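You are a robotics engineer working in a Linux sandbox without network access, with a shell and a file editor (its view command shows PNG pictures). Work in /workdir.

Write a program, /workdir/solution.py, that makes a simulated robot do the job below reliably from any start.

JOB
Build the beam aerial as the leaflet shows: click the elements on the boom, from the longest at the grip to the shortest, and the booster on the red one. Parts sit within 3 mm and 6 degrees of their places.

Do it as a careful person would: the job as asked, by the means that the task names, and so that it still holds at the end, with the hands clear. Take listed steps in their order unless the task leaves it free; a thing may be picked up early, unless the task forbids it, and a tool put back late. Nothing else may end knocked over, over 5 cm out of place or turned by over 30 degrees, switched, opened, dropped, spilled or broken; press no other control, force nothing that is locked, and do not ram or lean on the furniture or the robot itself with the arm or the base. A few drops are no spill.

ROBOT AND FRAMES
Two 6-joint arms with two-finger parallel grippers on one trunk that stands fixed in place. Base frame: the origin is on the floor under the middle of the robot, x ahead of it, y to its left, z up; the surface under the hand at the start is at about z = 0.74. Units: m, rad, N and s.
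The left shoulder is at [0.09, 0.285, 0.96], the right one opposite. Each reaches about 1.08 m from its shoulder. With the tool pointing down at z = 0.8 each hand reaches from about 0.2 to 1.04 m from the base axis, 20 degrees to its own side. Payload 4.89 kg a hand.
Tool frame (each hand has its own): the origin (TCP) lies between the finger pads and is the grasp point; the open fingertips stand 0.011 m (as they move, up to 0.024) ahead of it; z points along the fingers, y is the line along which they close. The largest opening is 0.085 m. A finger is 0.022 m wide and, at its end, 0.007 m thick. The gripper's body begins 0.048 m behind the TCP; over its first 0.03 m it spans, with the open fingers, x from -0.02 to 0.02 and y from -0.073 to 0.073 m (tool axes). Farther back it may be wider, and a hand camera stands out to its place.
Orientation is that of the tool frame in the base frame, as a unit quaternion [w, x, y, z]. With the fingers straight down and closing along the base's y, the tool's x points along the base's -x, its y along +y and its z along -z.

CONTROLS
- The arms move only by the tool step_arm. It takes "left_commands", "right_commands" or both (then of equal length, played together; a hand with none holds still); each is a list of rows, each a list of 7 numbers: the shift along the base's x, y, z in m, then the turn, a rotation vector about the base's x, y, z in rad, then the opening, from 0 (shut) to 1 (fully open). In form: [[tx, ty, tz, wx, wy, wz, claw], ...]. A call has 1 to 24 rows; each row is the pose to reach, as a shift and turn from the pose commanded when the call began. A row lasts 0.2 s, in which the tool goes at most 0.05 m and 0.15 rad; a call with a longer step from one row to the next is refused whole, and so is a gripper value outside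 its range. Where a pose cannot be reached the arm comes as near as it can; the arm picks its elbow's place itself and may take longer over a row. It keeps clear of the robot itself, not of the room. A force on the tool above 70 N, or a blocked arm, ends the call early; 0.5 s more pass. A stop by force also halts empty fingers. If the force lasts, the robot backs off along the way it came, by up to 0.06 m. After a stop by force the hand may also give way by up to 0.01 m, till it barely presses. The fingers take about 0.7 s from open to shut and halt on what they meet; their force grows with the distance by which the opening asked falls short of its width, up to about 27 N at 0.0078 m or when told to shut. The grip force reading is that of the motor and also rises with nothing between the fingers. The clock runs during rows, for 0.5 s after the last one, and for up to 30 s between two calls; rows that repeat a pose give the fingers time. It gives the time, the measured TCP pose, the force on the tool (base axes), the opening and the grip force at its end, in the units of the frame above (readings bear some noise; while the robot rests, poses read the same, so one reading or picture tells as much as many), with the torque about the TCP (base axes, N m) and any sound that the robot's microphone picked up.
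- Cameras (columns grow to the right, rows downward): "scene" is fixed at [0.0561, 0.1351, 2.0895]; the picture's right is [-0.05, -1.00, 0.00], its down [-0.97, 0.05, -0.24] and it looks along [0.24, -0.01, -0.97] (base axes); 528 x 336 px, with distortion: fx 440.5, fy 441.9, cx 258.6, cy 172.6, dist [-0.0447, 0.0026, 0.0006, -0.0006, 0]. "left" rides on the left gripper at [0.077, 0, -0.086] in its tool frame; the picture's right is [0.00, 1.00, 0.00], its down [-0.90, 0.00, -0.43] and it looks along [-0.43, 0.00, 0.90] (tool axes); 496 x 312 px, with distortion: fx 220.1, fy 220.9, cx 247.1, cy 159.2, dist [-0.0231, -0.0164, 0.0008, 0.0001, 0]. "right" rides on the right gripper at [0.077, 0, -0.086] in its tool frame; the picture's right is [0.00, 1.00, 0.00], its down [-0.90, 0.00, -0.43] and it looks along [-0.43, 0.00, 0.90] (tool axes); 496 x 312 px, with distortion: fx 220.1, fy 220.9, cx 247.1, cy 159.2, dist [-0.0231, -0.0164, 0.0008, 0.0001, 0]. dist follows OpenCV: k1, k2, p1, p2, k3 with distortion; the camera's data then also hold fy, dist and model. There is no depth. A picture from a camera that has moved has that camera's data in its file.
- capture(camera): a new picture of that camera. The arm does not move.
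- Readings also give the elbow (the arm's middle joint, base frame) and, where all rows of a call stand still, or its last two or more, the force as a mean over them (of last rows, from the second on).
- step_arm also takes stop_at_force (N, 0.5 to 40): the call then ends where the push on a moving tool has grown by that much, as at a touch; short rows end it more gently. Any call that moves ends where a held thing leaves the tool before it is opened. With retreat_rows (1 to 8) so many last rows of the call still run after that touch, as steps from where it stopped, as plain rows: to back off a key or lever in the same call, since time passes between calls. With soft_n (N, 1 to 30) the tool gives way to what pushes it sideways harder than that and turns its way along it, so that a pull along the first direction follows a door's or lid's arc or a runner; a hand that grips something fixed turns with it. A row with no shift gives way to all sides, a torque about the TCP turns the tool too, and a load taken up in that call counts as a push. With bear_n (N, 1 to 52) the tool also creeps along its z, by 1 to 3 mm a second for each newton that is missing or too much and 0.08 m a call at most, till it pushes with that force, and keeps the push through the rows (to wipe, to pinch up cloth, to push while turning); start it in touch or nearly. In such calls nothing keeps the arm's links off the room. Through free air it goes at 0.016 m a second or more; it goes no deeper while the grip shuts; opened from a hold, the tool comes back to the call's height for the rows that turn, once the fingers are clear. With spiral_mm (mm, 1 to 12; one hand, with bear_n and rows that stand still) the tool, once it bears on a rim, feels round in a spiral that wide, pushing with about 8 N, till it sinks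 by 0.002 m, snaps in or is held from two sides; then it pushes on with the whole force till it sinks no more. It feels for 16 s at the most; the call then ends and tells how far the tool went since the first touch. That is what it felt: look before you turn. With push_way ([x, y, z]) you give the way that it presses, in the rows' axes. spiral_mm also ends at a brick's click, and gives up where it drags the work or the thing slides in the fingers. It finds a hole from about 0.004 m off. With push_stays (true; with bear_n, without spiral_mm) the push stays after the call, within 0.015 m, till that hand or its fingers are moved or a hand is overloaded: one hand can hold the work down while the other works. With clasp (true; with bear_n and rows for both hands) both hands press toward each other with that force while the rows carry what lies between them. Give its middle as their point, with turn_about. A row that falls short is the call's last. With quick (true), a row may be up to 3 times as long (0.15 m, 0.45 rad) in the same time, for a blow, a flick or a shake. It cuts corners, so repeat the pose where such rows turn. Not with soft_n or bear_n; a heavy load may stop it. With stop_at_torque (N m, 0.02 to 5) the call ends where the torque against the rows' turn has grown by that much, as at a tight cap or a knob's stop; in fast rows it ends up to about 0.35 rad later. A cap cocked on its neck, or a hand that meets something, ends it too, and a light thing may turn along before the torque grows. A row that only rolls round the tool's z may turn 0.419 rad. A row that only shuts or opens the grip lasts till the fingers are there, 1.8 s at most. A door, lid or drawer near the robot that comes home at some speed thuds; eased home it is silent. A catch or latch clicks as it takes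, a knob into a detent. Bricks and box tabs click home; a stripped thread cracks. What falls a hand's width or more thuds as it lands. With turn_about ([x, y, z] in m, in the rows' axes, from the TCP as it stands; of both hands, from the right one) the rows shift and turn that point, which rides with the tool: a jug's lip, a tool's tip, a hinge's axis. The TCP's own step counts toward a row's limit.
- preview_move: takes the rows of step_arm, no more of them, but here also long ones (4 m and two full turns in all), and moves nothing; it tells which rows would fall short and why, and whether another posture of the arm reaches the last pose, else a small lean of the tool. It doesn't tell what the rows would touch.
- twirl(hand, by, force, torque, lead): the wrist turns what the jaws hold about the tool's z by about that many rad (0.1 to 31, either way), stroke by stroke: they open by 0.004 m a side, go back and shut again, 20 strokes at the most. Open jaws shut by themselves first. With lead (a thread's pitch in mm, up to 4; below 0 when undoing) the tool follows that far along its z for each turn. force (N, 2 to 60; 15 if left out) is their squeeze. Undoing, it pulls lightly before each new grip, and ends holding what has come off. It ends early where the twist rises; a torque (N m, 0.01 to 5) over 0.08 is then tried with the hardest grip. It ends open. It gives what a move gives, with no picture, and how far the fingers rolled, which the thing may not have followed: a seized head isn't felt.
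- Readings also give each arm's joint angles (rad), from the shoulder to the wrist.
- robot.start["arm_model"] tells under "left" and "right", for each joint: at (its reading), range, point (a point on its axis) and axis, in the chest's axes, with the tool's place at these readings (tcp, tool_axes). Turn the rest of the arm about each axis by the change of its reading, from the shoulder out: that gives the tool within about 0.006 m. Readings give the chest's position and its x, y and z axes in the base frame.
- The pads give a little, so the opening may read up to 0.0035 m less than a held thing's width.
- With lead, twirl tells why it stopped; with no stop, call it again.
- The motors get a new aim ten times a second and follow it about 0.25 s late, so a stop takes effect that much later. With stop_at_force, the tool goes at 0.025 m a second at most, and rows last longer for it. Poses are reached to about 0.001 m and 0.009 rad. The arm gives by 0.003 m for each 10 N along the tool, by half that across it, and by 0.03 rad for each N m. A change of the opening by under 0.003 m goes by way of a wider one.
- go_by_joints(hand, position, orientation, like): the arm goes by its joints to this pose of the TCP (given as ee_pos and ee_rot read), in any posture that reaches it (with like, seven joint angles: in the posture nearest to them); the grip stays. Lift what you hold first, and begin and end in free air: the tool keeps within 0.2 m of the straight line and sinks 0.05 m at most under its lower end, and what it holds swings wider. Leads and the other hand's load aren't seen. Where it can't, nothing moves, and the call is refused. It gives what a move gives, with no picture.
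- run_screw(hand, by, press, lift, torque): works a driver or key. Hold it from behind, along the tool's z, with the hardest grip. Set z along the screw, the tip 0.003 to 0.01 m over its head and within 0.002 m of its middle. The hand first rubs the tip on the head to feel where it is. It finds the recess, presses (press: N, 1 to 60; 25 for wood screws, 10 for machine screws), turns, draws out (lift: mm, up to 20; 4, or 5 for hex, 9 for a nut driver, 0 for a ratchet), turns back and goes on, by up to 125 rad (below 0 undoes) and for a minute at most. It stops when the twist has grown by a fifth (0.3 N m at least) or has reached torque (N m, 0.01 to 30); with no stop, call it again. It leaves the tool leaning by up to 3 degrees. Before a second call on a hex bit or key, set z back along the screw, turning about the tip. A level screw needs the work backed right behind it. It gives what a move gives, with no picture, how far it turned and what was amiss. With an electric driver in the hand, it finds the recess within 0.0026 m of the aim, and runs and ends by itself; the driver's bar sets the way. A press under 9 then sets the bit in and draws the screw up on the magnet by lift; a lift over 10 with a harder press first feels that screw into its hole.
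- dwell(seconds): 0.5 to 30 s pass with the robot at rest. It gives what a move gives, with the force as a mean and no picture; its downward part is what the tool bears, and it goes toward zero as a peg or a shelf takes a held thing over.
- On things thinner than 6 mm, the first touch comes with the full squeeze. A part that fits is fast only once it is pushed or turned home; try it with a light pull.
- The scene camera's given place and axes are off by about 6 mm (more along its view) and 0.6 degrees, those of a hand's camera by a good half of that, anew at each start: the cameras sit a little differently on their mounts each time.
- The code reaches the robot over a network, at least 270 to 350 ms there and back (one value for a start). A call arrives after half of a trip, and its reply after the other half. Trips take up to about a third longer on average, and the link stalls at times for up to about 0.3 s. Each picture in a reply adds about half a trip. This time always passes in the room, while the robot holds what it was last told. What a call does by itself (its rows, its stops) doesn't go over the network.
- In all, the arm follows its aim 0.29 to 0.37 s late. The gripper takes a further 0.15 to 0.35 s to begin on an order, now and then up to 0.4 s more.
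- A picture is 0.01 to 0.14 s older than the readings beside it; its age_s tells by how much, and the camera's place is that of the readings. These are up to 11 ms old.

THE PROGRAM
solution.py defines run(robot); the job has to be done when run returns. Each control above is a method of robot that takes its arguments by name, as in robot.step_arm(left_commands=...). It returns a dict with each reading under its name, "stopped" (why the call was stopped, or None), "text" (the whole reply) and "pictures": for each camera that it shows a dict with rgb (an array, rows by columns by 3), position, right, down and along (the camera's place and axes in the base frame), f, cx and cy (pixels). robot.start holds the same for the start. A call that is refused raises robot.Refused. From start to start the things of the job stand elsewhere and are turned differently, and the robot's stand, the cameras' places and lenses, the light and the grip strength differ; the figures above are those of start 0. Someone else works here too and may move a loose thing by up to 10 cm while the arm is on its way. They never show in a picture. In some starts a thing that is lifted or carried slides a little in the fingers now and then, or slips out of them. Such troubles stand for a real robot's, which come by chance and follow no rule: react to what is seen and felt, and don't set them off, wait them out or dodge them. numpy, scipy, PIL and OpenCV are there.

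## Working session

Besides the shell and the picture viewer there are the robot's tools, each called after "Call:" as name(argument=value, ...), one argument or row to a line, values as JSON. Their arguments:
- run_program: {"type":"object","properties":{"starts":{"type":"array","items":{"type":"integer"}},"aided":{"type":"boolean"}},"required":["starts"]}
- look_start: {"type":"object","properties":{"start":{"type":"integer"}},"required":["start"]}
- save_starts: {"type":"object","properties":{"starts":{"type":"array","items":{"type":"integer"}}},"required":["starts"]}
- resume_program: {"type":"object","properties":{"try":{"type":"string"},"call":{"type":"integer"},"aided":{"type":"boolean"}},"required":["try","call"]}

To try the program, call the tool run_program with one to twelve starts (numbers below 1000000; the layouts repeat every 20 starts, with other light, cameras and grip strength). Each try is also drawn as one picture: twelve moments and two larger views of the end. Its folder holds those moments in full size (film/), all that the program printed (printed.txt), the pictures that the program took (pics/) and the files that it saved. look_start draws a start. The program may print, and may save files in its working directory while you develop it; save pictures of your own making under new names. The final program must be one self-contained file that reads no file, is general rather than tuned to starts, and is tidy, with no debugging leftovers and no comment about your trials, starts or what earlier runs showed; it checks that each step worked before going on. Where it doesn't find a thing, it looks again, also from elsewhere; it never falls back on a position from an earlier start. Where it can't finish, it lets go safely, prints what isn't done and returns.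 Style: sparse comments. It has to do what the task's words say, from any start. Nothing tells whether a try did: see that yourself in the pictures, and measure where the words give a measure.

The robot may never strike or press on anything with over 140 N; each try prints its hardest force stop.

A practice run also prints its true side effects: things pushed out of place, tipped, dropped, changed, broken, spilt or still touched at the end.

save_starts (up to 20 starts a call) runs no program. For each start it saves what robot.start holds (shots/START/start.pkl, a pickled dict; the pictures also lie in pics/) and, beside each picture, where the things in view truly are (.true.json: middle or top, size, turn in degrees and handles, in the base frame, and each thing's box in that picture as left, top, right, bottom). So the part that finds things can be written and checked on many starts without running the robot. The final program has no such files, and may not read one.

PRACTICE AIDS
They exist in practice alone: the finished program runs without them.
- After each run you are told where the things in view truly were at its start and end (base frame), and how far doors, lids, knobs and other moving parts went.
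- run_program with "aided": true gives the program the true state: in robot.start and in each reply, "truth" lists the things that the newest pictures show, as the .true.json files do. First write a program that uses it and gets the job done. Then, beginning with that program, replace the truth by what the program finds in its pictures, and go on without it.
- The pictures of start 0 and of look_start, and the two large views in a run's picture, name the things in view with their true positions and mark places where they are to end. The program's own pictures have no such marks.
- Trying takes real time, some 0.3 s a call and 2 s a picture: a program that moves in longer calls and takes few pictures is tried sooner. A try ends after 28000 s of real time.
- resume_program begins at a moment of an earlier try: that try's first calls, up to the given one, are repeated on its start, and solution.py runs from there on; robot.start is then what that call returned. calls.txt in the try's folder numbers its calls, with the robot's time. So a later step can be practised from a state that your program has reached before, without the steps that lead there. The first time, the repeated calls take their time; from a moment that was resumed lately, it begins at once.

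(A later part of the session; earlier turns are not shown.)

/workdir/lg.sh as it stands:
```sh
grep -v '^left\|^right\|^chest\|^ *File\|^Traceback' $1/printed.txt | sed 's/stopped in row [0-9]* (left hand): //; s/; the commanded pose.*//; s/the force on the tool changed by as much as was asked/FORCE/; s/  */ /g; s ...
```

```bash
cd /workdir && cat p3.py && cat dev.py
```

```text
# ---------------------------------------------------------------- the arm

class Setback(Exception):
    """A step didn't work; the job looks again and goes on from what it sees."""


class Arm:
    def __init__(self, robot, side):
        self.robot, self.side, self.reply = robot, side, robot.start
        self.bench = ORIGIN
        self.opening = 85

    def read(self, name):
        return np.array(self.reply[f'{self.side}_{name}'], float)

    @property
    def pose_in_base(self):
        return Rotation.from_quat(np.roll(self.read('ee_rot'), -1)).as_matrix(), self.read('ee_pos') * 1000

    @property
    def pose(self):
        return chain(inverse(self.bench), self.pose_in_base)

    @property
    def gap(self):
        return self.read('finger_gap') * 1000

    @property
    def shoulder(self):
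        start = self.robot.start
        point = np.add(start['chest position'], start['arm_model'][self.side]['point'][0]) * 1000
        return (point - self.bench[1]) @ self.bench[0]

    def rows(self, poses):
        (R, p), to_base = self.pose, self.bench[0]
        return [[*(to_base @ (pose[1] - p) / 1000), *(to_base @ Rotation.from_matrix(pose[0] @ R.T).as_rotvec()),
                 self.opening / 85] for pose in poses]

    def play(self, poses, **options):
        """Goes through poses. Returns whether it got to the end."""
        for first in range(0, len(poses), 23):
            rows = self.rows(poses[first:first + 23])
            self.reply = self.robot.step_arm(**{f'{self.side}_commands': rows + rows[-1:]}, **options)
            if self.reply['stopped'] or 'out of reach' in self.reply['text']:
                return False
        return True

    def can_play(self, poses):
        rows = self.rows(poses[::-1][::len(poses) // 24 + 1][::-1])
        return 'fall short' not in self.robot.preview_move(**{f'{self.side}_commands': rows})['text']

    def go(self, pose, step=40, **options):
        return self.play(route(self.pose, pose, self.shoulder, step), **options)

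    def shift(self, by, step=15, **options):
        return self.go(shifted(self.pose, by), step, **options)

    def settle(self, pose):
        """Corrects the hand till its fingertips are where pose has them."""
        for _ in range(4):
            miss = chain(self.pose, (AXES, 30 * Z))[1] - chain(pose, (AXES, 30 * Z))[1]
            if norm(miss) < .35 and angle(self.pose[0], pose[0]) < .7:
                break
            self.go(pose, 10)

    def grip(self, opening):
        self.opening = min(opening, 85)
        self.play([self.pose] * 4)


# ---------------------------------------------------------------- the job

# x, y, z of the TCP and the tool's heading, pitch and roll.
OVERVIEW = [(-120, 150, 190, 0, 12, 0), (-190, 140, 190, 0, 12, 0), (-120, -20, 190, 0, 12, 0),
            (-190, -160, 190, 0, 12, 0), (-120, -190, 190, 0, 12, 0)]
CALIBRATION = [(-120, -120, 120, 75, 0, 0), (10, -70, 130, 0, 0, -25), (-40, 0, 120, 0, -20, 0),
               (10, 50, 130, 0, 0, 25), (-100, 100, 120, -75, 0, 0)]
OUTSKIRTS = [(-170, -300, 170, 0, 12, 0), (-90, -330, 170, -30, 0, 0), (30, -170, 180, 0, -12, 0),
             (40, -10, 180, 0, -12, 0), (30, 150, 180, 0, -12, 0), (-40, 290, 170, 30, 0, 0), (-130, 300, 190, 0, 15, 0)]
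CARRY_HEIGHT = 85
GOOD_PLAN = 14


class Job:
    def __init__(self, robot):
        self.robot = robot
        self.arm = Arm(robot, 'left')
        self.mount, self.white = np.zeros(6), 1
        self.poses = {}
        self.seated = []
        self.held = self.grasp = None

    def world(self, without=None):
        parts = {name: part_solids(name, pose) for name, pose in self.poses.items() if name != without}
        return World(np.vstack([FIXTURES] + [parts[name] for name in parts if name in self.seated]),
                     np.vstack([LEAFLET_FOOT] + [parts[name] for name in parts if name not in self.seated]))

    def look(self, frame=None):
        picture = self.robot.capture(camera='left')['pictures']['left']
        return View(picture, self.mount, frame or self.arm.bench, self.white, self.arm.opening > 80)

    def find_path(self, goal):
        """Poses that lead to goal through free air, or None."""
        arm, things = self.arm, np.vstack([*self.world(self.held), LOW_AIR])
        start, width = arm.pose, min(arm.gap, arm.opening) if not self.held else arm.gap

        def room(tool):
            load = [hand_solids(tool, arm.shoulder, width, max(arm.gap, arm.opening))]
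            if self.held:
                load.append(part_solids(self.held, chain(tool, self.grasp.grip)))
            return gaps(np.vstack(load), things)

        needed = np.minimum(np.minimum(room(start), room(goal)) - 1.5, 8)
        for detour, rise in itertools.product((False, True), (0, 20, 45, 80)):
            top = max(start[1][2], goal[1][2]) + rise
            stops = [shifted(end, (top - end[1][2]) * Z) for end in (start, goal) if rise]
            if detour:
                stops.insert(len(stops) // 2, (DOWN, np.array([-70, np.clip(goal[1][1], -150, 100), top])))
            stops = [start, *stops, goal]
            path = [pose for a, b in zip(stops, stops[1:]) for pose in route(a, b, arm.shoulder, 35)]
            if all((room(pose) > needed).all() for pose in path) and arm.can_play(path):
                return path
        return None

    def travel(self, goal):
        """Returns False, without moving, where there is no way to goal."""
        path = self.find_path(goal)
        if path and not self.arm.play(path):
            raise Setback(f'the arm was stopped on its way: {self.arm.reply["stopped"]}')
        return path is not None

    def tour(self, stops):
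        self.arm.opening = 85
        return [self.look() for x, y, z, heading, pitch, roll in stops
                if self.travel((spin(heading, roll, pitch) @ DOWN, np.array([x, y, z], float)))]

    def find_work(self):
        """Finds the bench, and the camera's true seat on the hand, from the holes in boom and rack."""
        arm = self.arm
        for place in ((470, 160, 1150), (560, 60, 1200), (480, 280, 1200), (450, -80, 1200)):
            arm.bench = ORIGIN
            arm.go((spin(0, 0, 9) @ DOWN, np.array(place, float)))
            quality, bench = find_bench(self.look(), 740)
            if quality < .18:
                continue
            arm.bench = bench
            views = self.tour(OVERVIEW + CALIBRATION)
            found = calibrate(views, bench)
            if found:
                self.white = white_balance(views)
                self.mount, arm.bench = found
                return [View(view.picture, self.mount, arm.bench, self.white) for view in views]
            arm.shift(100 * Z)
        raise Setback("the boom wasn't found")

    def take_stock(self, views, wrong=()):
        """Checks the known poses against new views and searches them for the parts that aren't known."""
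        self.update(views)
        for name in ORDER:
            if name not in self.poses:
                taken = [centre(*item) for item in self.poses.items() if item[0] != 'red' or name != 'booster']
                found = search(views, name, taken + [spot for owner, spot in wrong if owner == name])
                note('search', name, [(round(s), centre(name, p).round()) for s, p in found[:3]])
                if found and found[0][0] > 20:
                    self.poses[name] = found[0][1]

    def update(self, views, but=None):
        """Forgets the loose parts that the views no longer show where they were."""
        for name in [name for name in self.poses if name != but and name not in self.seated]:
            chosen = best_views(views, centre(name, self.poses[name]), 3)
            shares = [share for share in (support(view, name, self.poses[name]) for view in chosen) if share is not None]
            if len(shares) > 1 and max(shares) < .17:
                note('gone', name, np.round(shares, 2))
                del self.poses[name]

    def close_views(self, name, count):
        self.arm.opening = 85
        options = viewpoints(centre(name, self.poses[name]), self.arm.shoulder, self.world())
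        views, used = [], [Z]

        def cost(option):
            turning = angle(option[2][0], self.arm.pose[0]) / 600
            return option[0] + turning - 2 * min(norm(option[1] - other) for other in used)

        for _ in range(count + 8):
            if options and len(views) < count:
                options.sort(key=cost)
                _, way, tool = options.pop(0)
                if self.travel(tool):
                    views.append(self.look())
                    used.append(way)
        return views

    def inspect(self, name):
        """Measures a part from close by. Returns the views, or None if it isn't where it was thought to be."""
        views = self.close_views(name, 3)
        score, pose = best_fit(views, name, alternatives(name, self.poses[name]))
        shares = [support(view, name, pose) or 0 for view in views]
        note('inspect', name, round(score), np.round(shares, 2), pose=(name, pose))
        self.update(views, name)
        if len(views) < 2 or min(shares) < .15 or score < 35:
            del self.poses[name]
            return None
        self.poses[name] = pose
        return views

    def locate(self, name):
        """Finds and measures a part, looking farther each time that it isn't found."""
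        wrong = []
        for attempt in range(6):
            if name not in self.poses:
                self.take_stock(self.tour(OVERVIEW + OUTSKIRTS * (attempt > 1)), wrong)
            if name in self.poses:
                spot = centre(name, self.poses[name])
                views = self.inspect(name)
                if views:
                    return views
                if attempt:
                    wrong.append((name, spot))
        raise Setback(f"the {name} part wasn't found")

    def seat_plans(self, name, pose, world):
        options = pick_options(name, pose, self.arm.shoulder, world)
        return make_plans(name, pose, options, seats(name), self.arm.shoulder, world)

    def aside_plans(self, name):
        """Plans that lay a part on a free spot from which it can be seated when its turn comes."""
        pose, shoulder, world = self.poses[name], self.arm.shoulder, self.world(name)
        options = pick_options(name, pose, shoulder, world)
        later = world._replace(fixed=np.vstack([FIXTURES] + [part_solids(other, seats(other)[0])
                                                             for other in ORDER[:ORDER.index(name)]]))
        things = np.vstack([later.fixed[1:], world.loose, part_solids(name, pose)])
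        spots = np.vstack([grid((-85, -235), range(-260, 221, 40), [0]), grid((-190, -140, -90), (240, 290), [0])])
        for spot in sorted(spots, key=lambda spot: norm(spot - pose[1]) + 150 * (spot[0] < -200) + 150 * (spot[1] > 250)):
            for targets in resting_poses(name, spot) if options else ():
                targets = [target for target in targets if gaps(part_solids(name, target), things).min() > 16]
                for plan in make_plans(name, pose, options, targets, shoulder, world, 3):
                    onward = plan.cost < options[0].cost + 9 and self.seat_plans(name, plan.target, later)
                    if onward and onward[0].cost < 10:
                        yield plan

    def pick(self, name, plan, views):
        """Grips a part and lifts it. Returns False, without moving, where the arm can't follow the plan."""
        arm, grasp = self.arm, plan.grasp
        tool = tool_for(self.poses[name], grasp.grip)
        back = -tool[0][:, 2]
        hover = shifted(tool, back * 40)
        place = shifted(tool_for(plan.target, grasp.grip), 25 * Z)
        if not (arm.can_play(route(arm.pose, hover, arm.shoulder, 200) + [tool])
                and arm.can_play(route(arm.pose, place, arm.shoulder, 200) + [shifted(place, -25 * Z)])):
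            return False
        arm.opening = grasp.wide
        if not self.travel(hover):
            return False
        view = self.look()
        share = support(view, name, self.poses[name])
        note('hover', share)
        if share is not None and share < .15:
            del self.poses[name]
            raise Setback(f'the {name} part has moved')
        tool = tool_for(self.poses[name], grasp.grip)
        arm.go(shifted(tool, back * 22), 10, stop_at_force=6)
        arm.settle(shifted(tool, back * 22))
        if not arm.go(tool, 3, stop_at_force=6):
            arm.go(hover, 10)
            raise Setback(f'the fingers met something at the {name} part')
        arm.settle(tool)
        grip = chain(inverse(arm.pose), self.poses[name])
        arm.grip(0)
        note('gripped', arm.gap, grasp.width, grip[1].round(1), grasp.grip[1].round(1))
        if abs(arm.gap - grasp.width + .5) > 2.5:
            arm.grip(grasp.wide)
            arm.go(hover, 10)
            raise Setback(f"the fingers didn't get the {name} part")
        self.held, self.grasp = name, grasp._replace(grip=(grasp.grip[0], grip[1] * (1, 0, 1) + grasp.grip[1] * Y))
        height = centre(name, self.poses.pop(name))[2] + plan.way_out[2]
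        arm.shift(plan.way_out * .4, 4)
        arm.shift(plan.way_out * .6, 10)
        arm.shift(max(CARRY_HEIGHT - height, 1) * Z)
        return True

    def check_hold(self):
        """Measures where the held part sits in the fingers."""
        name, grasp, arm = self.held, self.grasp, self.arm
        if arm.gap < grasp.width - 4:
            raise Setback(f'the {name} part slipped out')
        view, (R, p) = self.look(arm.pose_in_base), grasp.grip
        middle, screens = centre(name, grasp.grip), finger_boxes(grasp.width + 1, grasp.width + 1)[:4]
        fits = []
        for x, z, slant in grid((0, -5, 5), (0, -5, 5), (0, -12, 12)):
            T = spin(0, 0, slant)
            start = T @ R, middle + T @ (p - middle) + (x, 0, z)
            fits.append(fit([view], name, start, (8, 6, 4, 3, 2, 2), screens, np.eye(6)[[0, 2, 4]]))
        score, grip = max(fits, key=lambda item: item[0])
        note('in hand', round(score), round(fits[0][0]), (grip[1] - p).round(1), round(angle(grip[0], R), 1), held=(name, grip))
        if score < 15:
            raise Setback(f"the {name} part isn't seen in the fingers")
        self.grasp = grasp._replace(grip=grip)

    def carry(self, target):
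        """Brings the held part to hang just over target."""
        for _ in range(3):
            before = self.grasp.grip
            if not self.travel(tool_for(shifted(target, 30 * Z), before)):
                raise Setback(f'no way was found for the {self.held} part')
            self.check_hold()
            if norm(self.grasp.grip[1] - before[1]) < 3 and angle(self.grasp.grip[0], before[0]) < 5:
                return

    def let_go(self):
        arm = self.arm
        arm.grip(self.grasp.wide)
        self.held = None
        arm.shift(-40 * arm.pose[0][:, 2], 8)
        arm.shift(max(CARRY_HEIGHT + 15 - arm.pose[1][2], 1) * Z)

    def lay_down(self, target):
        name, arm = self.held, self.arm
        self.carry(target)
        arm.go(tool_for(shifted(target, 6 * Z), self.grasp.grip), 10)
        arm.go(tool_for(shifted(target, -Z), self.grasp.grip), 1, stop_at_force=3)
        self.poses[name] = target
        self.let_go()

    def insert(self, target):
        """Sets the held part's pegs into their holes and presses till it clicks."""
        name, arm = self.held, self.arm

        def over(height):
            return tool_for(shifted(target, height * Z), self.grasp.grip)

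        def height():
            return chain(arm.pose, self.grasp.grip)[1][2] - target[1][2]

        self.carry(target)
        arm.go(over(14), 8)
        arm.settle(over(14))
        arm.go(over(2), 1.2, stop_at_force=6)
        clicked = 'snap' in arm.reply['text']
        note('entered', round(height(), 1), clicked, arm.read('ft_force'), arm.reply['stopped'])
        if height() > 5:
            arm.play([arm.pose], bear_n=10, spiral_mm=4, push_way=[0, 0, -1])
            clicked = 'snap' in arm.reply['text']
            note('spiral', round(height(), 1), arm.reply['text'])
        for depth, force in ((2.5, 12), (5, 18)):
            if not clicked:
                arm.shift(-(height() + depth) * Z, 1, stop_at_force=force)
                clicked = 'snap' in arm.reply['text']
                note('pressed', round(height(), 1), clicked, arm.read('ft_force'), arm.reply['stopped'])
        self.poses[name] = target
        self.let_go()
        return clicked

    def on_seat(self, name):
        pose = self.poses[name]
        return any(norm(pose[1] - p) < 2.5 and angle(pose[0], R) < 5 for R, p in seats(name))

    def move_aside(self, name):
        views = self.locate(name)
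        for plan in itertools.islice(self.aside_plans(name), 6):
            note('aside', name, plan=plan)
            if self.pick(name, plan, views):
                self.lay_down(plan.target)
                return True
        return False

    def attempt(self, name):
        views = self.locate(name)
        plans = self.seat_plans(name, self.poses[name], self.world(name))
        if (not plans or plans[0].cost > GOOD_PLAN) and self.move_aside(name):
            return
        for plan in plans:
            note('seat', name, plan=plan)
            if self.pick(name, plan, views):
                clicked = self.insert(plan.target)
                if self.inspect(name) and self.on_seat(name) and clicked:
                    self.seated.append(name)
                return
        raise Setback(f'no grip was found for the {name} part')

    def recover(self):
        if self.held:
            self.let_go()

    def build(self):
        self.take_stock(self.find_work())
        for name in ORDER:
            for _ in range(5):
                if name not in self.seated:
                    try:
                        self.attempt(name)
                    except Setback as setback:
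                        print(setback)
                        self.recover()
            if name not in self.seated:
                break


def run(robot):
    Arm(robot, 'right').go((DOWN, np.array([500., -450, 1120])))
    job = Job(robot)
    job.build()
    job.arm.shift(100 * Z)
    print('Not done:', [name for name in ORDER if name not in job.seated])


# ---- dev
import pickle, time
_S = dict(job=None, truth=None, clock=0, pics=[], t0=time.time())
def _ypr(R): return Rotation.from_matrix(R).as_euler('ZXY', degrees=True).round().astype(int)
def note(*a, pose=None, held=None, plan=None):
    j = _S['job']; x = []
    if held: pose = held[0], chain(j.arm.pose, held[1])
    if pose:
        n, P = pose; x += [P[1].round(1), _ypr(P[0])]
        for t in _S['truth'] or ():
            if n in t['name'].split() and ('element' in t['name'] or n == 'booster'):
                mid = np.array([0, 0, 7.5 if n == 'booster' else 4.5 if n == 'red' else 2.5]); W = chain(j.arm.bench, P)
                x += ['ERR', (W[1] + W[0] @ mid - np.array(t['centre']) * 1000).round(1), round(np.degrees(np.arccos(np.clip(P[0][2, 2], -1, 1))) - t['tilt'])]
    if plan:
        g = plan.grasp; n = a[1]
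        x += ['cost', round(plan.cost, 1), 'w', g.width, g.wide - g.width, 'lean', round(lean(tool_for(j.poses[n], g.grip))), round(lean(tool_for(plan.target, g.grip))), 'to', plan.target[1].round(), _ypr(plan.target[0]), 'out', plan.way_out.round()]
    print(f"[{_S['clock']:.0f}s p{len(_S['pics'])}]", *[round(float(v), 2) if isinstance(v, float) else v for v in list(a) + x], flush=True)
class _Spy:
    def __init__(s, r): s.r = r; s.start = r.start; s.Refused = r.Refused
    def __getattr__(s, k):
        def f(**kw):
            o = getattr(s.r, k)(**kw)
            if 'truth' in o: _S['truth'] = o['truth']
            if 'clock' in o: _S['clock'] = o['clock']
            j = _S['job']
            if k == 'capture': _S['pics'].append((o['pictures'][kw['camera']], j.arm.pose_in_base, j.arm.opening, j.held, j.grasp and tuple(j.grasp), dict(j.poses), o.get('truth')))
            h = [l for l in o['text'].split('\n') if 'heard' in l or 'reach' in l and k == 'step_arm']
            if h or o.get('stopped'): print('    .', k, h, o.get('stopped'))
            return o
        return f
_run, _init = run, Job.__init__
def _i(s, r): _init(s, r); _S['job'] = s
Job.__init__ = _i
def run(robot):
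    np.set_printoptions(suppress=True, linewidth=200)
    try: _run(_Spy(robot))
    finally:
        j = _S['job']
        if j: pickle.dump((_S['pics'], j.mount, j.arm.bench, j.white), open('log.pkl', 'wb'))
        print('real', round(time.time() - _S['t0']), 'cpu', round(time.process_time()), 'seated', j and j.seated, ' ' * 2500, '.')
```

```bash
cd /workdir && cat x1.py; ls runs; sh lg.sh runs/012_start14 | head -80
```

```text
def run(robot):
    np.set_printoptions(suppress=True, linewidth=200)
    arm=Arm(robot,'left');arm.bench=(AXES,np.array([540.,113,740]))
    def st(tag):
        r=robot.dwell(seconds=.6);h=[l for l in (arm.reply['text']+'\n'+r['text']).split('\n') if 'heard' in l];arm.reply=r
        print(tag,arm.pose[1].round(1),np.round(r['left_mean force'],1),np.round(r['left_moment'],2),h);return h
    def tr(n):
        r=robot.capture(camera='left');print([(t['name'][:5],t['centre'],t['tilt']) for t in r['truth'] if any(k in t['name'] for k in n)])
    def nudge(v,R=AXES,**kw):
        arm.reply=robot.step_arm(left_commands=[[*(np.array(v)/1000),*Rotation.from_matrix(R).as_rotvec(),arm.opening/85]]*2,**kw)
    arm.opening=0
    if robot.start['clock']<5:
        Arm(robot,'right').go((DOWN, np.array([500., -450, 1120])))
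        arm.go((DOWN,np.array([0,122,100.])));arm.go((DOWN,np.array([0,122,64.])),10);arm.settle((DOWN,np.array([0,122,64.])))
        for k in range(16):
            nudge((0,0,-.6));st(k)
        arm.shift(40*Z);tr(['boom'])
        arm.go((DOWN,np.array([0,-110,120.])));arm.go((DOWN,np.array([0,-110,60.])),2,stop_at_force=5);st('down')
        arm.go((DOWN,np.array([0,-110,60.])),2,stop_at_force=8);st('down');arm.shift(40*Z);tr(['boom'])
        arm.go((DOWN,np.array([0,-188,100.])));arm.go((DOWN,np.array([0,-188,64.])),10)
        for k in range(12):
            nudge((0,0,-.7));st(k)
        arm.shift(40*Z);tr(['boom'])
    else:
        arm.go((DOWN,np.array([0,72.4,160.])));tr(['red','boost','boom']);arm.go((DOWN,np.array([0,72.4,108.])),10)
        for k in range(9):
            nudge((0,0,-.7));st(k)
        arm.shift(40*Z);tr(['red','boost','boom'])
        for name,v,R in (('orange',(.5,0,0),AXES),('yellow',(0,.5,0),AXES),('green',(0,0,0),spin(0,0,1.5)),('blue',(0,0,0),spin(1.5)),('white',(0,0,.5),AXES)):
            p=BOOM_HOLES[ORDER.index(name)]+27.2*Z;arm.opening=30
            arm.go((DOWN,p+60*Z));arm.go((DOWN,p),5);arm.settle((DOWN,p));arm.grip(0);st(name)
            for k in range(7):
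                nudge(v,R)
                if st(k): break
            arm.grip(30);st('open');arm.shift(60*Z);tr([name,'boom'])
002_start0
003_start0
004_start0
005_start1
006_start20
006_start25
006_start26
006_start31
007_start2
008_start24
008_start27
008_start28
008_start30
008_start32
008_start34
008_start35
008_start38
008_start39
009_start7
010_start10
010_start14
010_start5
011_start14
012_start14
[('red e', [0.54, 0.185, 0.784], 0), ('signa', [0.538, 0.189, 0.816], 0), ('aeria', [0.54, 0.113, 0.771], 0)]
0 [ 1.4 71.2 115.3] [-1. 1.2 20.4] [ 0.07 0.1 -0.01] []
1 [ 2. 71.5 115.5] [-1.4 -0. 22.4] [ 0.01 0.14 -0.01] []
2 [ 2.2 71.5 115.5] [-0.9 -0.2 22.2] [0.03 0.1 0.04] []
3 [ 2. 71.5 115.5] [-0. -0.3 24. ] [ 0.06 0.08 -0.01] []
4 [ 2.4 71. 115.6] [-0.9 0.7 27. ] [ 0.06 0.14 -0.02] []
5 [ 2.4 71. 115.6] [-0.7 0.2 28.9] [ 0.04 0.1 -0.04] []
6 [ 2.4 71. 115.6] [-0.8 0. 28.9] [0.05 0.11 0.01] []
7 [ 3. 70.5 115.4] [-1.9 1. 31.4] [0.1 0.17 0. ] []
8 [ 3.1 70.4 115.4] [-1.2 0. 33.9] [ 0.06 0.17 -0.02] []
[('red e', [0.54, 0.185, 0.784], 0), ('signa', [0.496, 0.207, 0.759], 90), ('aeria', [0.54, 0.113, 0.771], 0)]
orange [ 0.8 20.4 65.8] [-0. -0.4 0. ] [ 0.01 -0.01 -0.08] []
0 [ 0.7 20.4 65.8] [-0.2 -0.4 0.1] [ 0. 0. -0.02] []
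1 [ 1. 20.6 65.8] [-2.1 -2. 0.3] [-0.02 0.08 -0.05] []
2 [ 1. 20.5 65.8] [-3.2 1.8 0.2] [-0.02 0.09 -0.11] []
3 [ 1. 20.5 65.8] [-2.7 1.5 0.4] [-0.02 0.06 -0.06] []
4 [ 1.1 20.5 65.8] [-4.5 -0.2 0.6] [ 0. 0.14 -0.07] []
5 [ 1.1 20.5 65.8] [-4.9 -0. 1. ] [-0.04 0.14 -0.08] []
6 [ 1.3 20.5 65.8] [-8.5 -0.2 1.7] [-0.04 0.26 -0.08] []
open [ 1.2 20.5 65.9] [ 0.1 -0. -0.1] [ 0.01 -0.01 0. ] []
[('orang', [0.54, 0.133, 0.782], 0), ('aeria', [0.54, 0.113, 0.771], 0)]
yellow [ 1. -31.7 65.3] [ 0.2 -0. 0.1] [0.03 0. 0. ] []
0 [ 0.4 -31.1 65.4] [ 0.5 -0.9 -0.2] [-0.03 -0.03 -0.02] []
1 [ 0.3 -31.1 65.4] [ 0.5 -0.9 -0.1] [-0.03 0.01 0.02] []
2 [ 0.3 -30.9 65.5] [ 0.4 -3.8 -0. ] [-0.12 0. -0.02] []
3 [ 0.3 -30.9 65.5] [ 0.1 -3.7 -0.2] [-0.1 -0.01 -0.01] []
4 [ 0.7 -30.8 65.7] [ 0.2 -4.7 0.1] [-0.11 0. -0.04] []
5 [ 0.7 -30.8 65.8] [-0. -5. -0.] [-0.16 0.04 -0.01] []
6 [ 0.6 -30.5 66.1] [ 0.2 -8.4 -0.1] [-0.23 0.01 0. ] []
open [ 0.6 -30.7 65.9] [ 0.1 0.1 -0.1] [0.02 0.01 0. ] []
[('yello', [0.54, 0.082, 0.783], 0), ('aeria', [0.54, 0.114, 0.771], 0)]
green [ -0.6 -83.3 65.2] [-0.4 -1. -0. ] [-0.03 0.04 0. ] []
0 [ -0.1 -83.9 65.8] [2.1 1. 0.2] [-0.1 -0.12 0.04] []
1 [ 0.5 -83.8 65.9] [ 5. 0.1 -0.1] [ 0.03 -0.2 -0.04] []
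2 [ 1.4 -83.7 65.8] [ 8.4 -1.3 -0. ] [-0.01 -0.36 0.01] []
3 [ 2.2 -83.9 65.8] [10.4 0.4 -0.1] [ 0.07 -0.47 0. ] []
4 [ 2.5 -84. 65.8] [10.5 -1.6 0.2] [-0.02 -0.61 0.01] []
5 [ 3.1 -83.7 65.7] [14.2 -1.9 -0.1] [ 0. -0.66 -0.01] []
6 [ 3.5 -83.6 65.7] [13.9 -1.9 -0.1] [-0.04 -0.67 -0.01] []
open [ 3.4 -83.6 65.7] [0. 0.2 0.1] [ 0. -0.02 0.01] []
 arm.grip(30);st('open');arm.shift(60*Z);tr([name,'boom'])
 ~~^^^^^^^^^^^^^^^
 r=robot.capture(camera='left');print([(t['name'][:5],t['centre'],t['tilt']) for t in r['truth'] if any(k in t['name'] for k in n)])
 ~^^^^^^^^
KeyError: 'tilt'
```

```bash
cd /workdir && sh lg.sh runs/010_start10 | head -150
```

```text
[39s p11] search black [(107, ([-79., -63., 18.]))]
[39s p11] search red [(79, ([-160., 101., 32.]))]
[39s p11] search orange [(122, ([ -79., -199., 19.]))]
[39s p11] search yellow [(108, ([-72., 205., 8.]))]
[39s p11] search green [(98, ([-160., -3., 29.]))]
[39s p11] search blue [(66, ([-213., -86., 17.]))]
[39s p11] search white [(92, ([-160., 49., 29.]))]
[39s p11] search booster [(52, ([139., -52., 38.])), (52, ([167., -61., 16.])), (44, ([-183., -291., 34.]))]
[80s p14] inspect black 107 [0.58 0.57 0.52] [-78.8 -63.4 10.6] [177 0 1] ERR [-0.6 0.5 -0.1] 1
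[80s p14] seat black cost 0.1 w 17.8 12.0 lean 1 0 to [ 0. 122. 38.] [-90 0 0] out [ 0. 0. 40.]
[88s p15] hover 0.64
[106s p15] gripped 18.2 17.8 [-0.3 -0.7 27.3] [ 0. 0. 27.2]
[116s p16] in hand 27 27 [-0.5 0. 0.8] 0.1 [ 1.5 122.1 67.7] [-91 0 0] ERR [-0.4 0.1 -0.9] -1
[127s p16] entered 2.4 False [-0.1 -0.3 -0.5] None
 . step_arm ['heard: snap'] None
[129s p16] pressed -0.2 True [1.5 0.8 4.2] None
[147s p19] inspect black 61 [0.39 0.46 0.35] [ 0.4 122.3 38.3] [-90 0 2] ERR [-0.5 0.2 -1.4] 2
[147s p19] gone booster [0.12 0.1 ]
[158s p22] inspect red 97 [0.54 0.49 0.48] [-159.3 101.4 21.6] [90 0 1] ERR [-0.2 0.2 -0.1] 1
[158s p22] seat red cost 0.1 w 24.0 12.0 lean 1 0 to [ 0. 72. 38.] [90 0 0] out [ 0. 0. 40.]
[164s p23] hover 0.46
[182s p23] gripped 24.1 24.0 [ 0. -0.4 26.5] [ 0. 0. 26.8]
[190s p24] in hand 72 69 [ 0.4 0. -0.1] 0.0 [-0.2 72.2 68.8] [90 0 0] ERR [-1.1 0.2 -0.8] 0
[200s p24] entered 2.5 False [-0.7 0.4 -0.2] None
 . step_arm ['heard: snap'] None
[202s p24] pressed 0.4 True [-2.7 2.3 8.1] None
[220s p27] inspect red 122 [0.62 0.58 0.58] [ 0.4 71.9 38.3] [90 0 0] ERR [-0.4 -0.1 -1.4] 0
[232s p30] inspect orange 108 [0.71 0.64 0.49] [ -79.1 -198.6 11. ] [84 0 0] ERR [-0.6 0.3 0.3] 0
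[232s p30] seat orange cost 0.0 w 17.8 12.0 lean 0 0 to [ 0. 20. 38.] [90 0 0] out [ 0. 0. 40.]
[239s p31] hover 0.71
[258s p31] gripped 18.1 17.8 [-0.5 0.3 27.5] [ 0. 0. 27.2]
[266s p32] in hand 40 40 [-0. 0. 0.4] 0.0 [-0. 19.8 67.5] [90 0 0] ERR [-0.8 -0.2 -0.2] 0
[277s p32] entered 2.2 False [ 0.6 -0.4 -0.2] None
 . step_arm ['heard: snap'] None
[279s p32] pressed 0.2 True [-1.7 1.8 7.8] None
[296s p35] inspect orange 112 [0.68 0.6 0.57] [ 0.5 20.6 38.8] [90 0 1] ERR [-0.3 0.6 -0.8] 1
[308s p38] inspect yellow 81 [0.43 0.49 0.55] [-71.6 204.9 15.5] [ 29 0 179] ERR [-0.6 0.8 -0.2] -1
[320s p41] inspect yellow 89 [0.54 0.48 0.5 ] [-71.1 205. 15.3] [ 29 0 179] ERR [-0.1 0.8 -0.4] -1
[320s p41] aside yellow cost 7.1 w 25.8 12.0 lean 29 60 to [-190. 240. 9.] [-90 0 90] out [ 0. 0. 40.]
[329s p42] hover 0.29
[342s p42] gripped 26.0 25.8 [-3. -0. 23.4] [-3. 0. 23.2]
no way was found for the yellow part
[374s p47] search yellow [(114, ([-107., 178., 8.]))]
[374s p47] search booster [(44, ([-184., -291., 31.])), (31, ([-225., -316., 11.])), (17, ([-283., -185., 10.]))]
[402s p50] inspect yellow 87 [0.48 0.51 0.49] [-98.8 180.7 8.3] [ 19 0 -93] ERR [-0.1 0.7 -1. ] 3
[402s p50] seat yellow cost 7.1 w 25.8 12.0 lean 33 60 to [ 0. -32. 38.] [-90 0 0] out [ 0. 0. 40.]
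[402s p50] seat yellow cost 8.0 w 25.8 6.0 lean 33 60 to [ 0. -32. 38.] [-90 0 0] out [ 0. 0. 40.]
no grip was found for the yellow part
[414s p53] inspect yellow 80 [0.43 0.51 0.5 ] [-99.1 180.7 8.4] [ 20 0 -92] ERR [-0.4 0.7 -0.8] 2
[414s p53] seat yellow cost 7.0 w 25.8 12.0 lean 32 60 to [ 0. -32. 38.] [-90 0 0] out [ 0. 0. 40.]
[420s p54] hover 0.33
[438s p54] gripped 26.1 25.8 [-4.8 -0.8 31.8] [-5.2 0. 31.4]
[449s p55] in hand 67 66 [-2.5 0. 1.1] 0.3 [ -1. -31.7 65.1] [-90 0 0] ERR [ 0.3 0.3 -1.6] -1
[460s p55] entered 2.7 False [ 0.1 0.7 -0.2] None
 . step_arm ['heard: snap'] None
[463s p55] pressed -0.6 True [-0.7 1.6 7. ] None
[482s p58] inspect yellow 107 [0.6 0.65 0.56] [ 0.1 -32.2 38.6] [-90 0 0] ERR [-0.7 -0.2 -1.1] 0
[493s p61] inspect green 110 [0.6 0.68 0.63] [-159.7 -2.3 21.2] [90 0 0] ERR [-0.5 0.5 -0.5] 0
[493s p61] seat green cost 0.3 w 17.8 12.0 lean 0 0 to [ 0. -84. 38.] [90 0 0] out [ 0. 0. 40.]
[499s p62] hover 0.68
[517s p62] gripped 17.9 17.8 [ 1.2 0.3 27.8] [ 0. 0. 27.2]
[525s p63] in hand 70 70 [-0.7 0. -0.1] 0.3 [ 0.2 -83.9 68.5] [90 0 0] ERR [-0.5 0. -1.2] 0
[537s p63] entered 1.9 False [ 0.4 -0.6 -0.4] None
 . step_arm ['heard: snap'] None
[539s p63] pressed 0.2 True [-0.8 -0.3 5.4] None
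[555s p66] inspect green 94 [0.58 0.57 0.6 ] [ 0.1 -83.2 38.9] [90 0 1] ERR [-0.5 0.8 -0.8] 1
[566s p69] inspect blue 79 [0.44 0.5 0.54] [-210.1 -86.2 10.4] [ 89 -19 -1] ERR [-0.6 0.6 -0.4] 0
[566s p69] seat blue cost 0.3 w 17.8 12.0 lean 19 0 to [ 0. -136. 38.] [90 0 0] out [ 0. 0. 40.]
[572s p70] hover 0.54
[590s p70] gripped 18.1 17.8 [ 0.7 -0.4 27.3] [ 0. 0. 27.2]
[598s p71] in hand 54 54 [-0.3 0. 0.7] 0.5 [ 1. -135.2 68. ] [90 -1 0] ERR [-0.7 -0.3 -1.6] 0
[609s p71] entered 0.9 False [-0.2 -1.2 1.5] None
 . step_arm ['heard: snap'] None
[611s p71] pressed -0.4 True [-0.6 -1.2 5.2] None
[627s p74] inspect blue 94 [0.6 0.63 0.57] [ 0.7 -135.1 38.8] [90 -1 1] ERR [ 0.1 0.9 -0.8] 1
[639s p77] inspect white 102 [0.58 0.76 0.71] [-159.6 49.6 21.6] [90 0 0] ERR [-0.4 0.4 -0.1] 0
[639s p77] seat white cost 0.1 w 17.8 12.0 lean 0 0 to [ 0. -188. 38.] [90 0 0] out [ 0. 0. 40.]
[644s p78] hover 0.78
[662s p78] gripped 17.9 17.8 [-0.6 -0.3 27.2] [ 0. 0. 27.2]
[671s p79] in hand 35 35 [0.1 0. 1. ] 3.3 [ -0.5 -187.9 67.5] [90 3 0] ERR [ 0.1 0. -1.2] 3
[682s p79] entered 2.9 False [-0.4 0.1 0.3] None
 . step_arm ['heard: snap'] None
[685s p79] pressed -0.2 True [-2.8 -0.9 7.6] None
[700s p82] inspect white 104 [0.7 0.72 0.59] [ 0.4 -187.5 38.5] [90 0 1] ERR [-0.2 0.5 -1.1] 1
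[712s p85] inspect booster 20 [0.18 0.17 0.2 ] [-184.1 -293. 20.8] [85 -8 4] ERR [-1.5 -5.6 11.1] 9
[728s p90] search booster [(48, ([-183., -292., 31.])), (34, ([-218., -316., 11.])), (26, ([-213., -422., 17.]))]
[750s p93] inspect booster 27 [0.2 0.16 0.21] [-182.7 -291.7 19.3] [ 84 -10 0] ERR [-0.5 -4.8 9.5] 10
[788s p105] search booster [(51, ([181., 164., 12.])), (43, ([161., -97., 20.])), (43, ([170., 147., 25.]))]
[788s p105] inspect booster 0 [] [191. 163.3 16.7] [ -1 1 -117] ERR [367.4 450.6 -3.9] 117
[838s p117] search booster [(42, ([170., 146., 25.])), (40, ([163., -96., 18.])), (24, ([192., -94., 21.]))]
[838s p117] inspect booster 0 [] [166.2 145.6 35.3] [ 1 3 160] ERR [351.8 433.1 11.1] 159
[887s p129] search booster [(21, ([196., 144., 29.])), (20, ([192., -94., 22.])), (17, ([-213., -427., 12.]))]
[887s p129] inspect booster 0 [] [197.8 142.7 18. ] [167 2 12] ERR [379.5 430.5 8.2] 12
[935s p141] search booster [(43, ([160., -96., 20.])), (23, ([202., 168., 36.])), (21, ([194., -95., 21.]))]
[935s p141] inspect booster 0 [] [164.2 -96.9 10. ] [-96 22 -1] ERR [344.8 190.6 -0.2] 22
the booster part wasn't found
[962s p146] search booster [(46, ([-183., -291., 31.])), (31, ([-218., -315., 12.])), (18, ([-208., -413., 27.]))]
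[984s p149] inspect booster 29 [0.18 0.19 0.23] [-185.3 -302.7 29.4] [82 -7 86] ERR [-0.9 -8.6 12.8] 86
[1001s p154] search booster [(70, ([-183., -287., 19.]))]
[1015s p157] inspect booster 69 [0.35 0.33 0.39] [-183.3 -285.7 9.6] [81 -2 -4] ERR [-0. 0.6 -0.1] 4
[1015s p157] seat booster cost 0.1 w 27.6 12.0 lean 4 0 to [ 0. 72. 58.] [90 0 0] out [ 0. 0. 40.]
[1024s p158] hover 0.4
[1042s p158] gripped 27.9 27.6 [-1. 0.2 26.4] [ 0. 0. 26.5]
[1051s p159] in hand 57 37 [ 1.5 0. -0.8] 4.2 [-1.2 72.8 87.7] [90 4 0] ERR [-0.6 -0.2 1. ] 3
 . step_arm ['heard: snap'] None
[1063s p159] entered 1.6 True [-3.3 0.9 0.5] None
[1079s p162] inspect booster 82 [0.49 0.51 0.46] [ 0.9 72.9 59.5] [90 -1 -1] ERR [-0. 0.7 -0.2] 1
Not done: []
 if j: pickle.dump((_S['pics'], j.mount, j.arm.bench, j.white), open('log.pkl', 'wb'))
 ~~~~~~~~~~~^^^^^^^^^^^^^^^^^^^^^^^^^^^^^^^^^^^^^^^^^^^^^^^^^^^^^^^^^^^^^^^^^^^^
_pickle.PicklingError: Can't pickle <class '<run_path>.Grasp'>: import of module '<run_path>' failed
```

```bash
cd /workdir && sh lg.sh runs/010_start14 | tail -50; ls runs/010_start14 runs/012_start14; tail -30 runs/010_start14/calls.txt | cut -c1-200; wc -l runs/012_start14/calls.txt; head -5 runs/012_start14/calls.txt | cut -c1-200
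```

```text
[416s p49] in hand 39 35 [-4.7 0. 4.4] 6.4 [ 4.7 -83.4 65.1] [90 -6 0] ERR [-0.1 0.2 -0.5] 0
[419s p50] in hand 44 44 [0.1 0. 0.1] 0.2 [ 0.3 -83.7 68.2] [90 0 0] ERR [-0.2 -0.1 -0.4] 0
[431s p50] entered 1.4 False [-0.5 -0.3 0.3] None
 . step_arm ['heard: snap'] None
[433s p50] pressed 0.0 True [-1.2 -0.5 4.9] None
[449s p53] inspect green 93 [0.57 0.57 0.55] [ 0.4 -83.2 38.4] [90 0 -1] ERR [-0.1 0.4 -1.2] 1
[460s p56] inspect blue 104 [0.58 0.61 0.64] [-160.1 -106.4 21.4] [90 0 0] ERR [-0.6 0.3 -0.2] 0
[460s p56] seat blue cost 0.2 w 17.8 12.0 lean 0 0 to [ 0. -136. 38.] [90 0 0] out [ 0. 0. 40.]
[465s p57] hover 0.67
[483s p57] gripped 17.8 17.8 [-0.2 -0. 27.9] [ 0. 0. 27.2]
[491s p58] in hand 75 75 [-1.2 0. 0.4] 1.3 [ 1.7 -136.2 66. ] [90 -2 0] ERR [ 0.2 0.5 -1.6] 2
[501s p58] entered 2.7 False [2.6 0.5 0.5] None
 . step_arm ['heard: snap'] None
[503s p58] pressed -0.4 True [ 0.5 -0.2 6.3] None
[519s p61] inspect blue 93 [0.66 0.62 0.53] [ -0. -135.6 38. ] [90 0 0] ERR [-0.5 0. -1.6] 0
[530s p64] inspect white 102 [0.56 0.72 0.75] [-160. 49.6 21.4] [90 0 -1] ERR [-0.4 0.3 -0.2] 1
[530s p64] seat white cost 0.3 w 17.8 12.0 lean 1 0 to [ 0. -188. 38.] [90 0 0] out [ 0. 0. 40.]
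[536s p65] hover 0.72
[554s p65] gripped 18.2 17.8 [-0.5 -0.2 26.8] [ 0. 0. 27.2]
[563s p66] in hand 28 24 [-4.5 0. 4.6] 0.3 [ 3.8 -187.6 63.1] [90 0 0] ERR [ 4.3 0. -5.5] -1
[566s p67] in hand 34 32 [-2.3 0. 2.3] 1.1 [ 3.3 -187.4 65.9] [90 -1 0] ERR [ 6.8 0.2 -7.7] 0
[568s p68] in hand 32 29 [-1.5 0. 1.5] 0.4 [ 0.9 -187.2 67. ] [90 0 0] ERR [ 7.4 0.4 -9.6] -1
[580s p68] entered 2.6 False [ 0.6 -0.1 -0.6] None
[582s p68] pressed 2.5 False [-0.1 -0.2 1.3] FORCE
[585s p68] pressed 2.2 False [-2.2 2.3 15.8] None
[601s p71] inspect white 5 [0.18 0.14 0.23] [ 0.5 -184.3 48.5] [ 90 -4 -143] ERR [32.1 -0.2 24.4] 109
[618s p76] search white [(86, ([ -35., -186., 25.]))]
[633s p79] inspect white 117 [0.7 0.58 0.79] [ -30.2 -185.2 19. ] [ 83 -33 -8] ERR [-0.1 0.3 -1. ] 0
[633s p79] seat white cost 0.8 w 17.8 12.0 lean 34 0 to [ 0. -188. 38.] [90 0 0] out [ 0. 0. 40.]
[639s p80] hover 0.67
[657s p80] gripped 18.0 17.8 [ 0.4 -0.2 26.1] [ 0. 0. 27.2]
[665s p81] in hand 57 57 [-1.7 0. 2.2] 3.0 [ 0.8 -188.2 67. ] [90 3 0] ERR [ 0.4 0.4 -1.6] 3
[676s p81] entered 2.1 False [ 0.6 0.6 -0.4] None
 . step_arm ['heard: snap'] None
[678s p81] pressed -0.7 True [-1.1 1.8 3.3] None
[694s p84] inspect white 102 [0.66 0.66 0.6 ] [ 0.3 -188.1 38.6] [90 0 1] ERR [-0.2 -0.4 -1.1] 1
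[705s p87] inspect booster 52 [0.37 0.33 0.42] [-146. -264.5 13.2] [-85 -2 92] ERR [ 0.1 -0.3 -1.1] 2
[705s p87] seat booster cost 4.9 w 37.6 12.0 lean 40 52 to [ 0. 72. 58.] [-90 0 0] out [ 0. 0. 40.]
[712s p88] hover 0.35
[731s p88] gripped 38.2 37.6 [ 9.1 -0.2 27.7] [ 8.9 0. 27.2]
[740s p89] in hand 21 20 [1.8 0. 1.1] 0.7 [-0.4 72.3 87.6] [-90 0 -1] ERR [ 0.1 -1. -1. ] -1
[751s p89] entered 2.0 False [-0.8 -0.9 0.6] None
 . step_arm ['heard: snap, pop'] None
[754s p89] pressed -0.4 True [-1. -0.6 7.9] None
[770s p92] inspect booster 93 [0.48 0.48 0.5 ] [ 1. 73.5 59.4] [-90 1 1] ERR [-0.5 0. -0.2] 1
Not done: []
 if j: pickle.dump((_S['pics'], j.mount, j.arm.bench, j.white), open('log.pkl', 'wb'))
 ~~~~~~~~~~~^^^^^^^^^^^^^^^^^^^^^^^^^^^^^^^^^^^^^^^^^^^^^^^^^^^^^^^^^^^^^^^^^^^^
_pickle.PicklingError: Can't pickle <class '<run_path>.Grasp'>: import of module '<run_path>' failed
runs/010_start14:
calls.txt
film
film.png
log.pkl
pics
printed.txt
solution.py

runs/012_start14:
calls.txt
film
film.png
pics
printed.txt
solution.py
506 725.6 s step_arm
507 726.9 s step_arm
508 728.2 s step_arm
509 730.8 s step_arm
510 732.9 s step_arm
511 734.6 s step_arm
512 736.4 s step_arm
513 736.8 s preview_move
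514 740.3 s step_arm
515 740.6 s capture
516 742.8 s step_arm
517 744.1 s step_arm
518 745.5 s step_arm
519 746.8 s step_arm
520 748.1 s step_arm
521 751.2 s step_arm
522 753.5 s step_arm
523 756.0 s step_arm
524 758.3 s step_arm
525 759.7 s step_arm
526 760.2 s preview_move
527 763.1 s step_arm
528 763.5 s capture
529 764.0 s preview_move
530 766.8 s step_arm
531 767.1 s capture
532 767.7 s preview_move
533 770.4 s step_arm
534 770.7 s capture
535 773.7 s step_arm
636 runs/012_start14/calls.txt
1 3.0 s step_arm
2 5.2 s step_arm
3 5.4 s capture
4 7.3 s preview_move
5 10.0 s step_arm
```

```bash
cd /workdir && sed -n '515,545p' runs/012_start14/calls.txt; ls runs/012_start14/pics | tail -12; ls runs/012_start14/film; head -c 1500 runs/012_start14/printed.txt
```

```text
515 732.6 s capture
516 734.8 s step_arm
517 736.1 s step_arm
518 737.5 s step_arm
519 738.8 s step_arm
520 740.1 s step_arm
521 741.6 s step_arm
522 743.5 s step_arm
523 745.9 s step_arm
524 748.2 s step_arm
525 749.5 s step_arm
526 750.0 s preview_move
527 753.0 s step_arm
528 753.4 s capture
529 753.9 s preview_move
530 756.6 s step_arm
531 756.9 s capture
532 757.5 s preview_move
533 760.3 s step_arm
534 760.6 s capture
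535 763.6 s step_arm
536 767.1 s step_arm
537 767.4 s capture
538 770.0 s step_arm
539 771.4 s step_arm
540 772.8 s dwell
541 774.1 s step_arm
542 775.6 s dwell
543 776.9 s step_arm
544 778.3 s dwell
545 779.6 s step_arm
587_left.json
587_left.png
608_left.json
608_left.png
635_left.json
635_left.png
662_left.json
662_left.png
689_left.json
689_left.png
00_0s.png
01_33s.png
02_85s.png
03_124s.png
04_175s.png
05_221s.png
06_305s.png
07_382s.png
08_526s.png
09_723s.png
10_805s.png
11_918s.png
[('red e', [0.54, 0.185, 0.784], 0), ('signa', [0.538, 0.189, 0.816], 0), ('aeria', [0.54, 0.113, 0.771], 0)]
0 [  1.4  71.2 115.3] [-1.   1.2 20.4] [ 0.07  0.1  -0.01] []
1 [  2.   71.5 115.5] [-1.4 -0.  22.4] [ 0.01  0.14 -0.01] []
2 [  2.2  71.5 115.5] [-0.9 -0.2 22.2] [0.03 0.1  0.04] []
3 [  2.   71.5 115.5] [-0.  -0.3 24. ] [ 0.06  0.08 -0.01] []
4 [  2.4  71.  115.6] [-0.9  0.7 27. ] [ 0.06  0.14 -0.02] []
5 [  2.4  71.  115.6] [-0.7  0.2 28.9] [ 0.04  0.1  -0.04] []
6 [  2.4  71.  115.6] [-0.8  0.  28.9] [0.05 0.11 0.01] []
7 [  3.   70.5 115.4] [-1.9  1.  31.4] [0.1  0.17 0.  ] []
8 [  3.1  70.4 115.4] [-1.2  0.  33.9] [ 0.06  0.17 -0.02] []
[('red e', [0.54, 0.185, 0.784], 0), ('signa', [0.496, 0.207, 0.759], 90), ('aeria', [0.54, 0.113, 0.771], 0)]
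orange [ 0.8 20.4 65.8] [-0.  -0.4  0. ] [ 0.01 -0.01 -0.08] []
0 [ 0.7 20.4 65.8] [-0.2 -0.4  0.1] [ 0.    0.   -0.02] []
1 [ 1.  20.6 65.8] [-2.1 -2.   0.3] [-0.02  0.08 -0.05] []
2 [ 1.  20.5 65.8] [-3.2  1.8  0.2] [-0.02  0.09 -0.11] []
3 [ 1.  20.5 65.8] [-2.7  1.5  0.4] [-0.02  0.06 -0.06] []
4 [ 1.1 20.5 65.8] [-4.5 -0.2  0.6] [ 0.    0.14 -0.07] []
5 [ 1.1 20.5 65.8] [-4.9 -0.   1. ] [-0.04  0.14 -0.08] []
6 [ 1.3 20.5 65.8] [-8.5 -0.2  1.7] [-0.04  0.26 -0.08] []
open [ 1.2 20.5 65.9] [ 0.1 -0.  -0.1] [ 0.01 -0.01  0.  ] []
[('orang', [0.54, 0.133, 0.782], 0), ('aeria', [0.54, 0.113, 0.771], 0)]
yellow [  1.  -31.7  65.3] [ 0.2 -0.   0.1] [0.03 0.   0.  ] []
0 [  0.4 -31.1  65.4] [ 0.5 -0.9 -0.2] [-0.03 -0.03 -0
```

View /workdir/runs/012_start14/film.png

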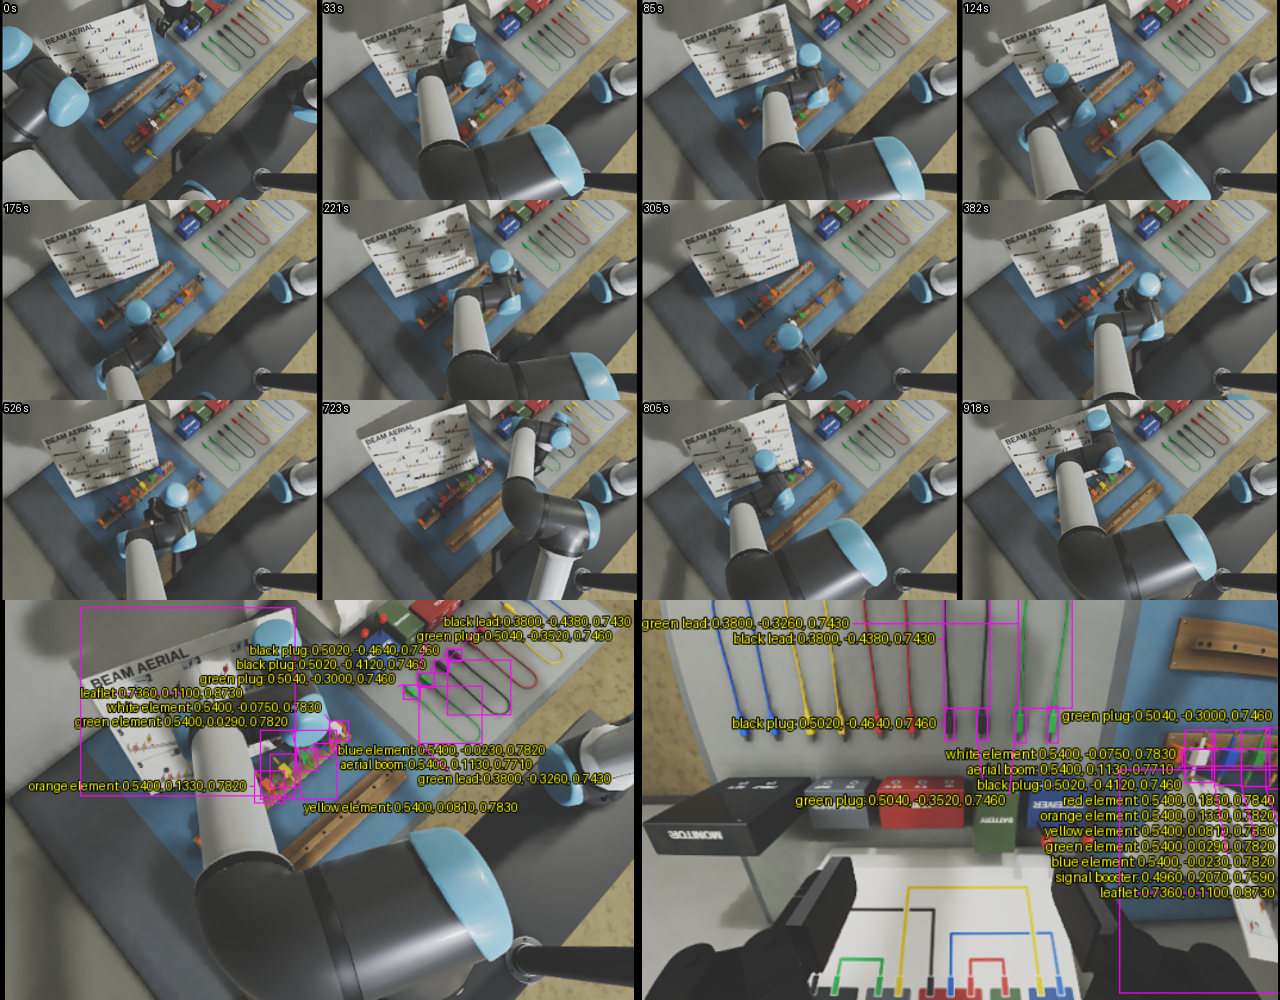

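```bash
cd /workdir && tail -n +40 runs/012_start14/printed.txt | cut -c1-160 | head -50; grep -n "snap\|pop" runs/010_start5/printed.txt | head; sed -n '140,175p' runs/010_start10/calls.txt | tr '\n' ';'
```

```text
open [  3.4 -83.6  65.7] [0.  0.2 0.1] [ 0.   -0.02  0.01] []
Traceback (most recent call last):
  File "solution.py", line 1127, in run
    arm.grip(30);st('open');arm.shift(60*Z);tr([name,'boom'])
                                            ~~^^^^^^^^^^^^^^^
  File "solution.py", line 1100, in tr
    r=robot.capture(camera='left');print([(t['name'][:5],t['centre'],t['tilt']) for t in r['truth'] if any(k in t['name'] for k in n)])
                                                                     ~^^^^^^^^
KeyError: 'tilt'
140 232.0 s step_arm;141 232.3 s capture;142 234.4 s preview_move;143 234.7 s preview_move;144 235.1 s preview_move;145 239.2 s step_arm;146 239.6 s capture;147 241.7 s step_arm;148 243.0 s step_arm;149 244.3 s step_arm;150 245.7 s step_arm;151 247.1 s step_arm;152 249.8 s step_arm;153 251.2 s step_arm;154 252.5 s step_arm;155 253.8 s step_arm;156 255.2 s step_arm;157 257.7 s step_arm;158 259.8 s step_arm;159 261.6 s step_arm;160 263.1 s step_arm;161 263.4 s preview_move;162 266.0 s step_arm;163 266.3 s capture;164 268.6 s step_arm;165 269.9 s step_arm;166 271.2 s step_arm;167 272.6 s step_arm;168 273.9 s step_arm;169 277.3 s step_arm;170 279.4 s step_arm;171 282.1 s step_arm;172 284.5 s step_arm;173 285.9 s step_arm;174 286.4 s preview_move;175 288.6 s step_arm;
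```

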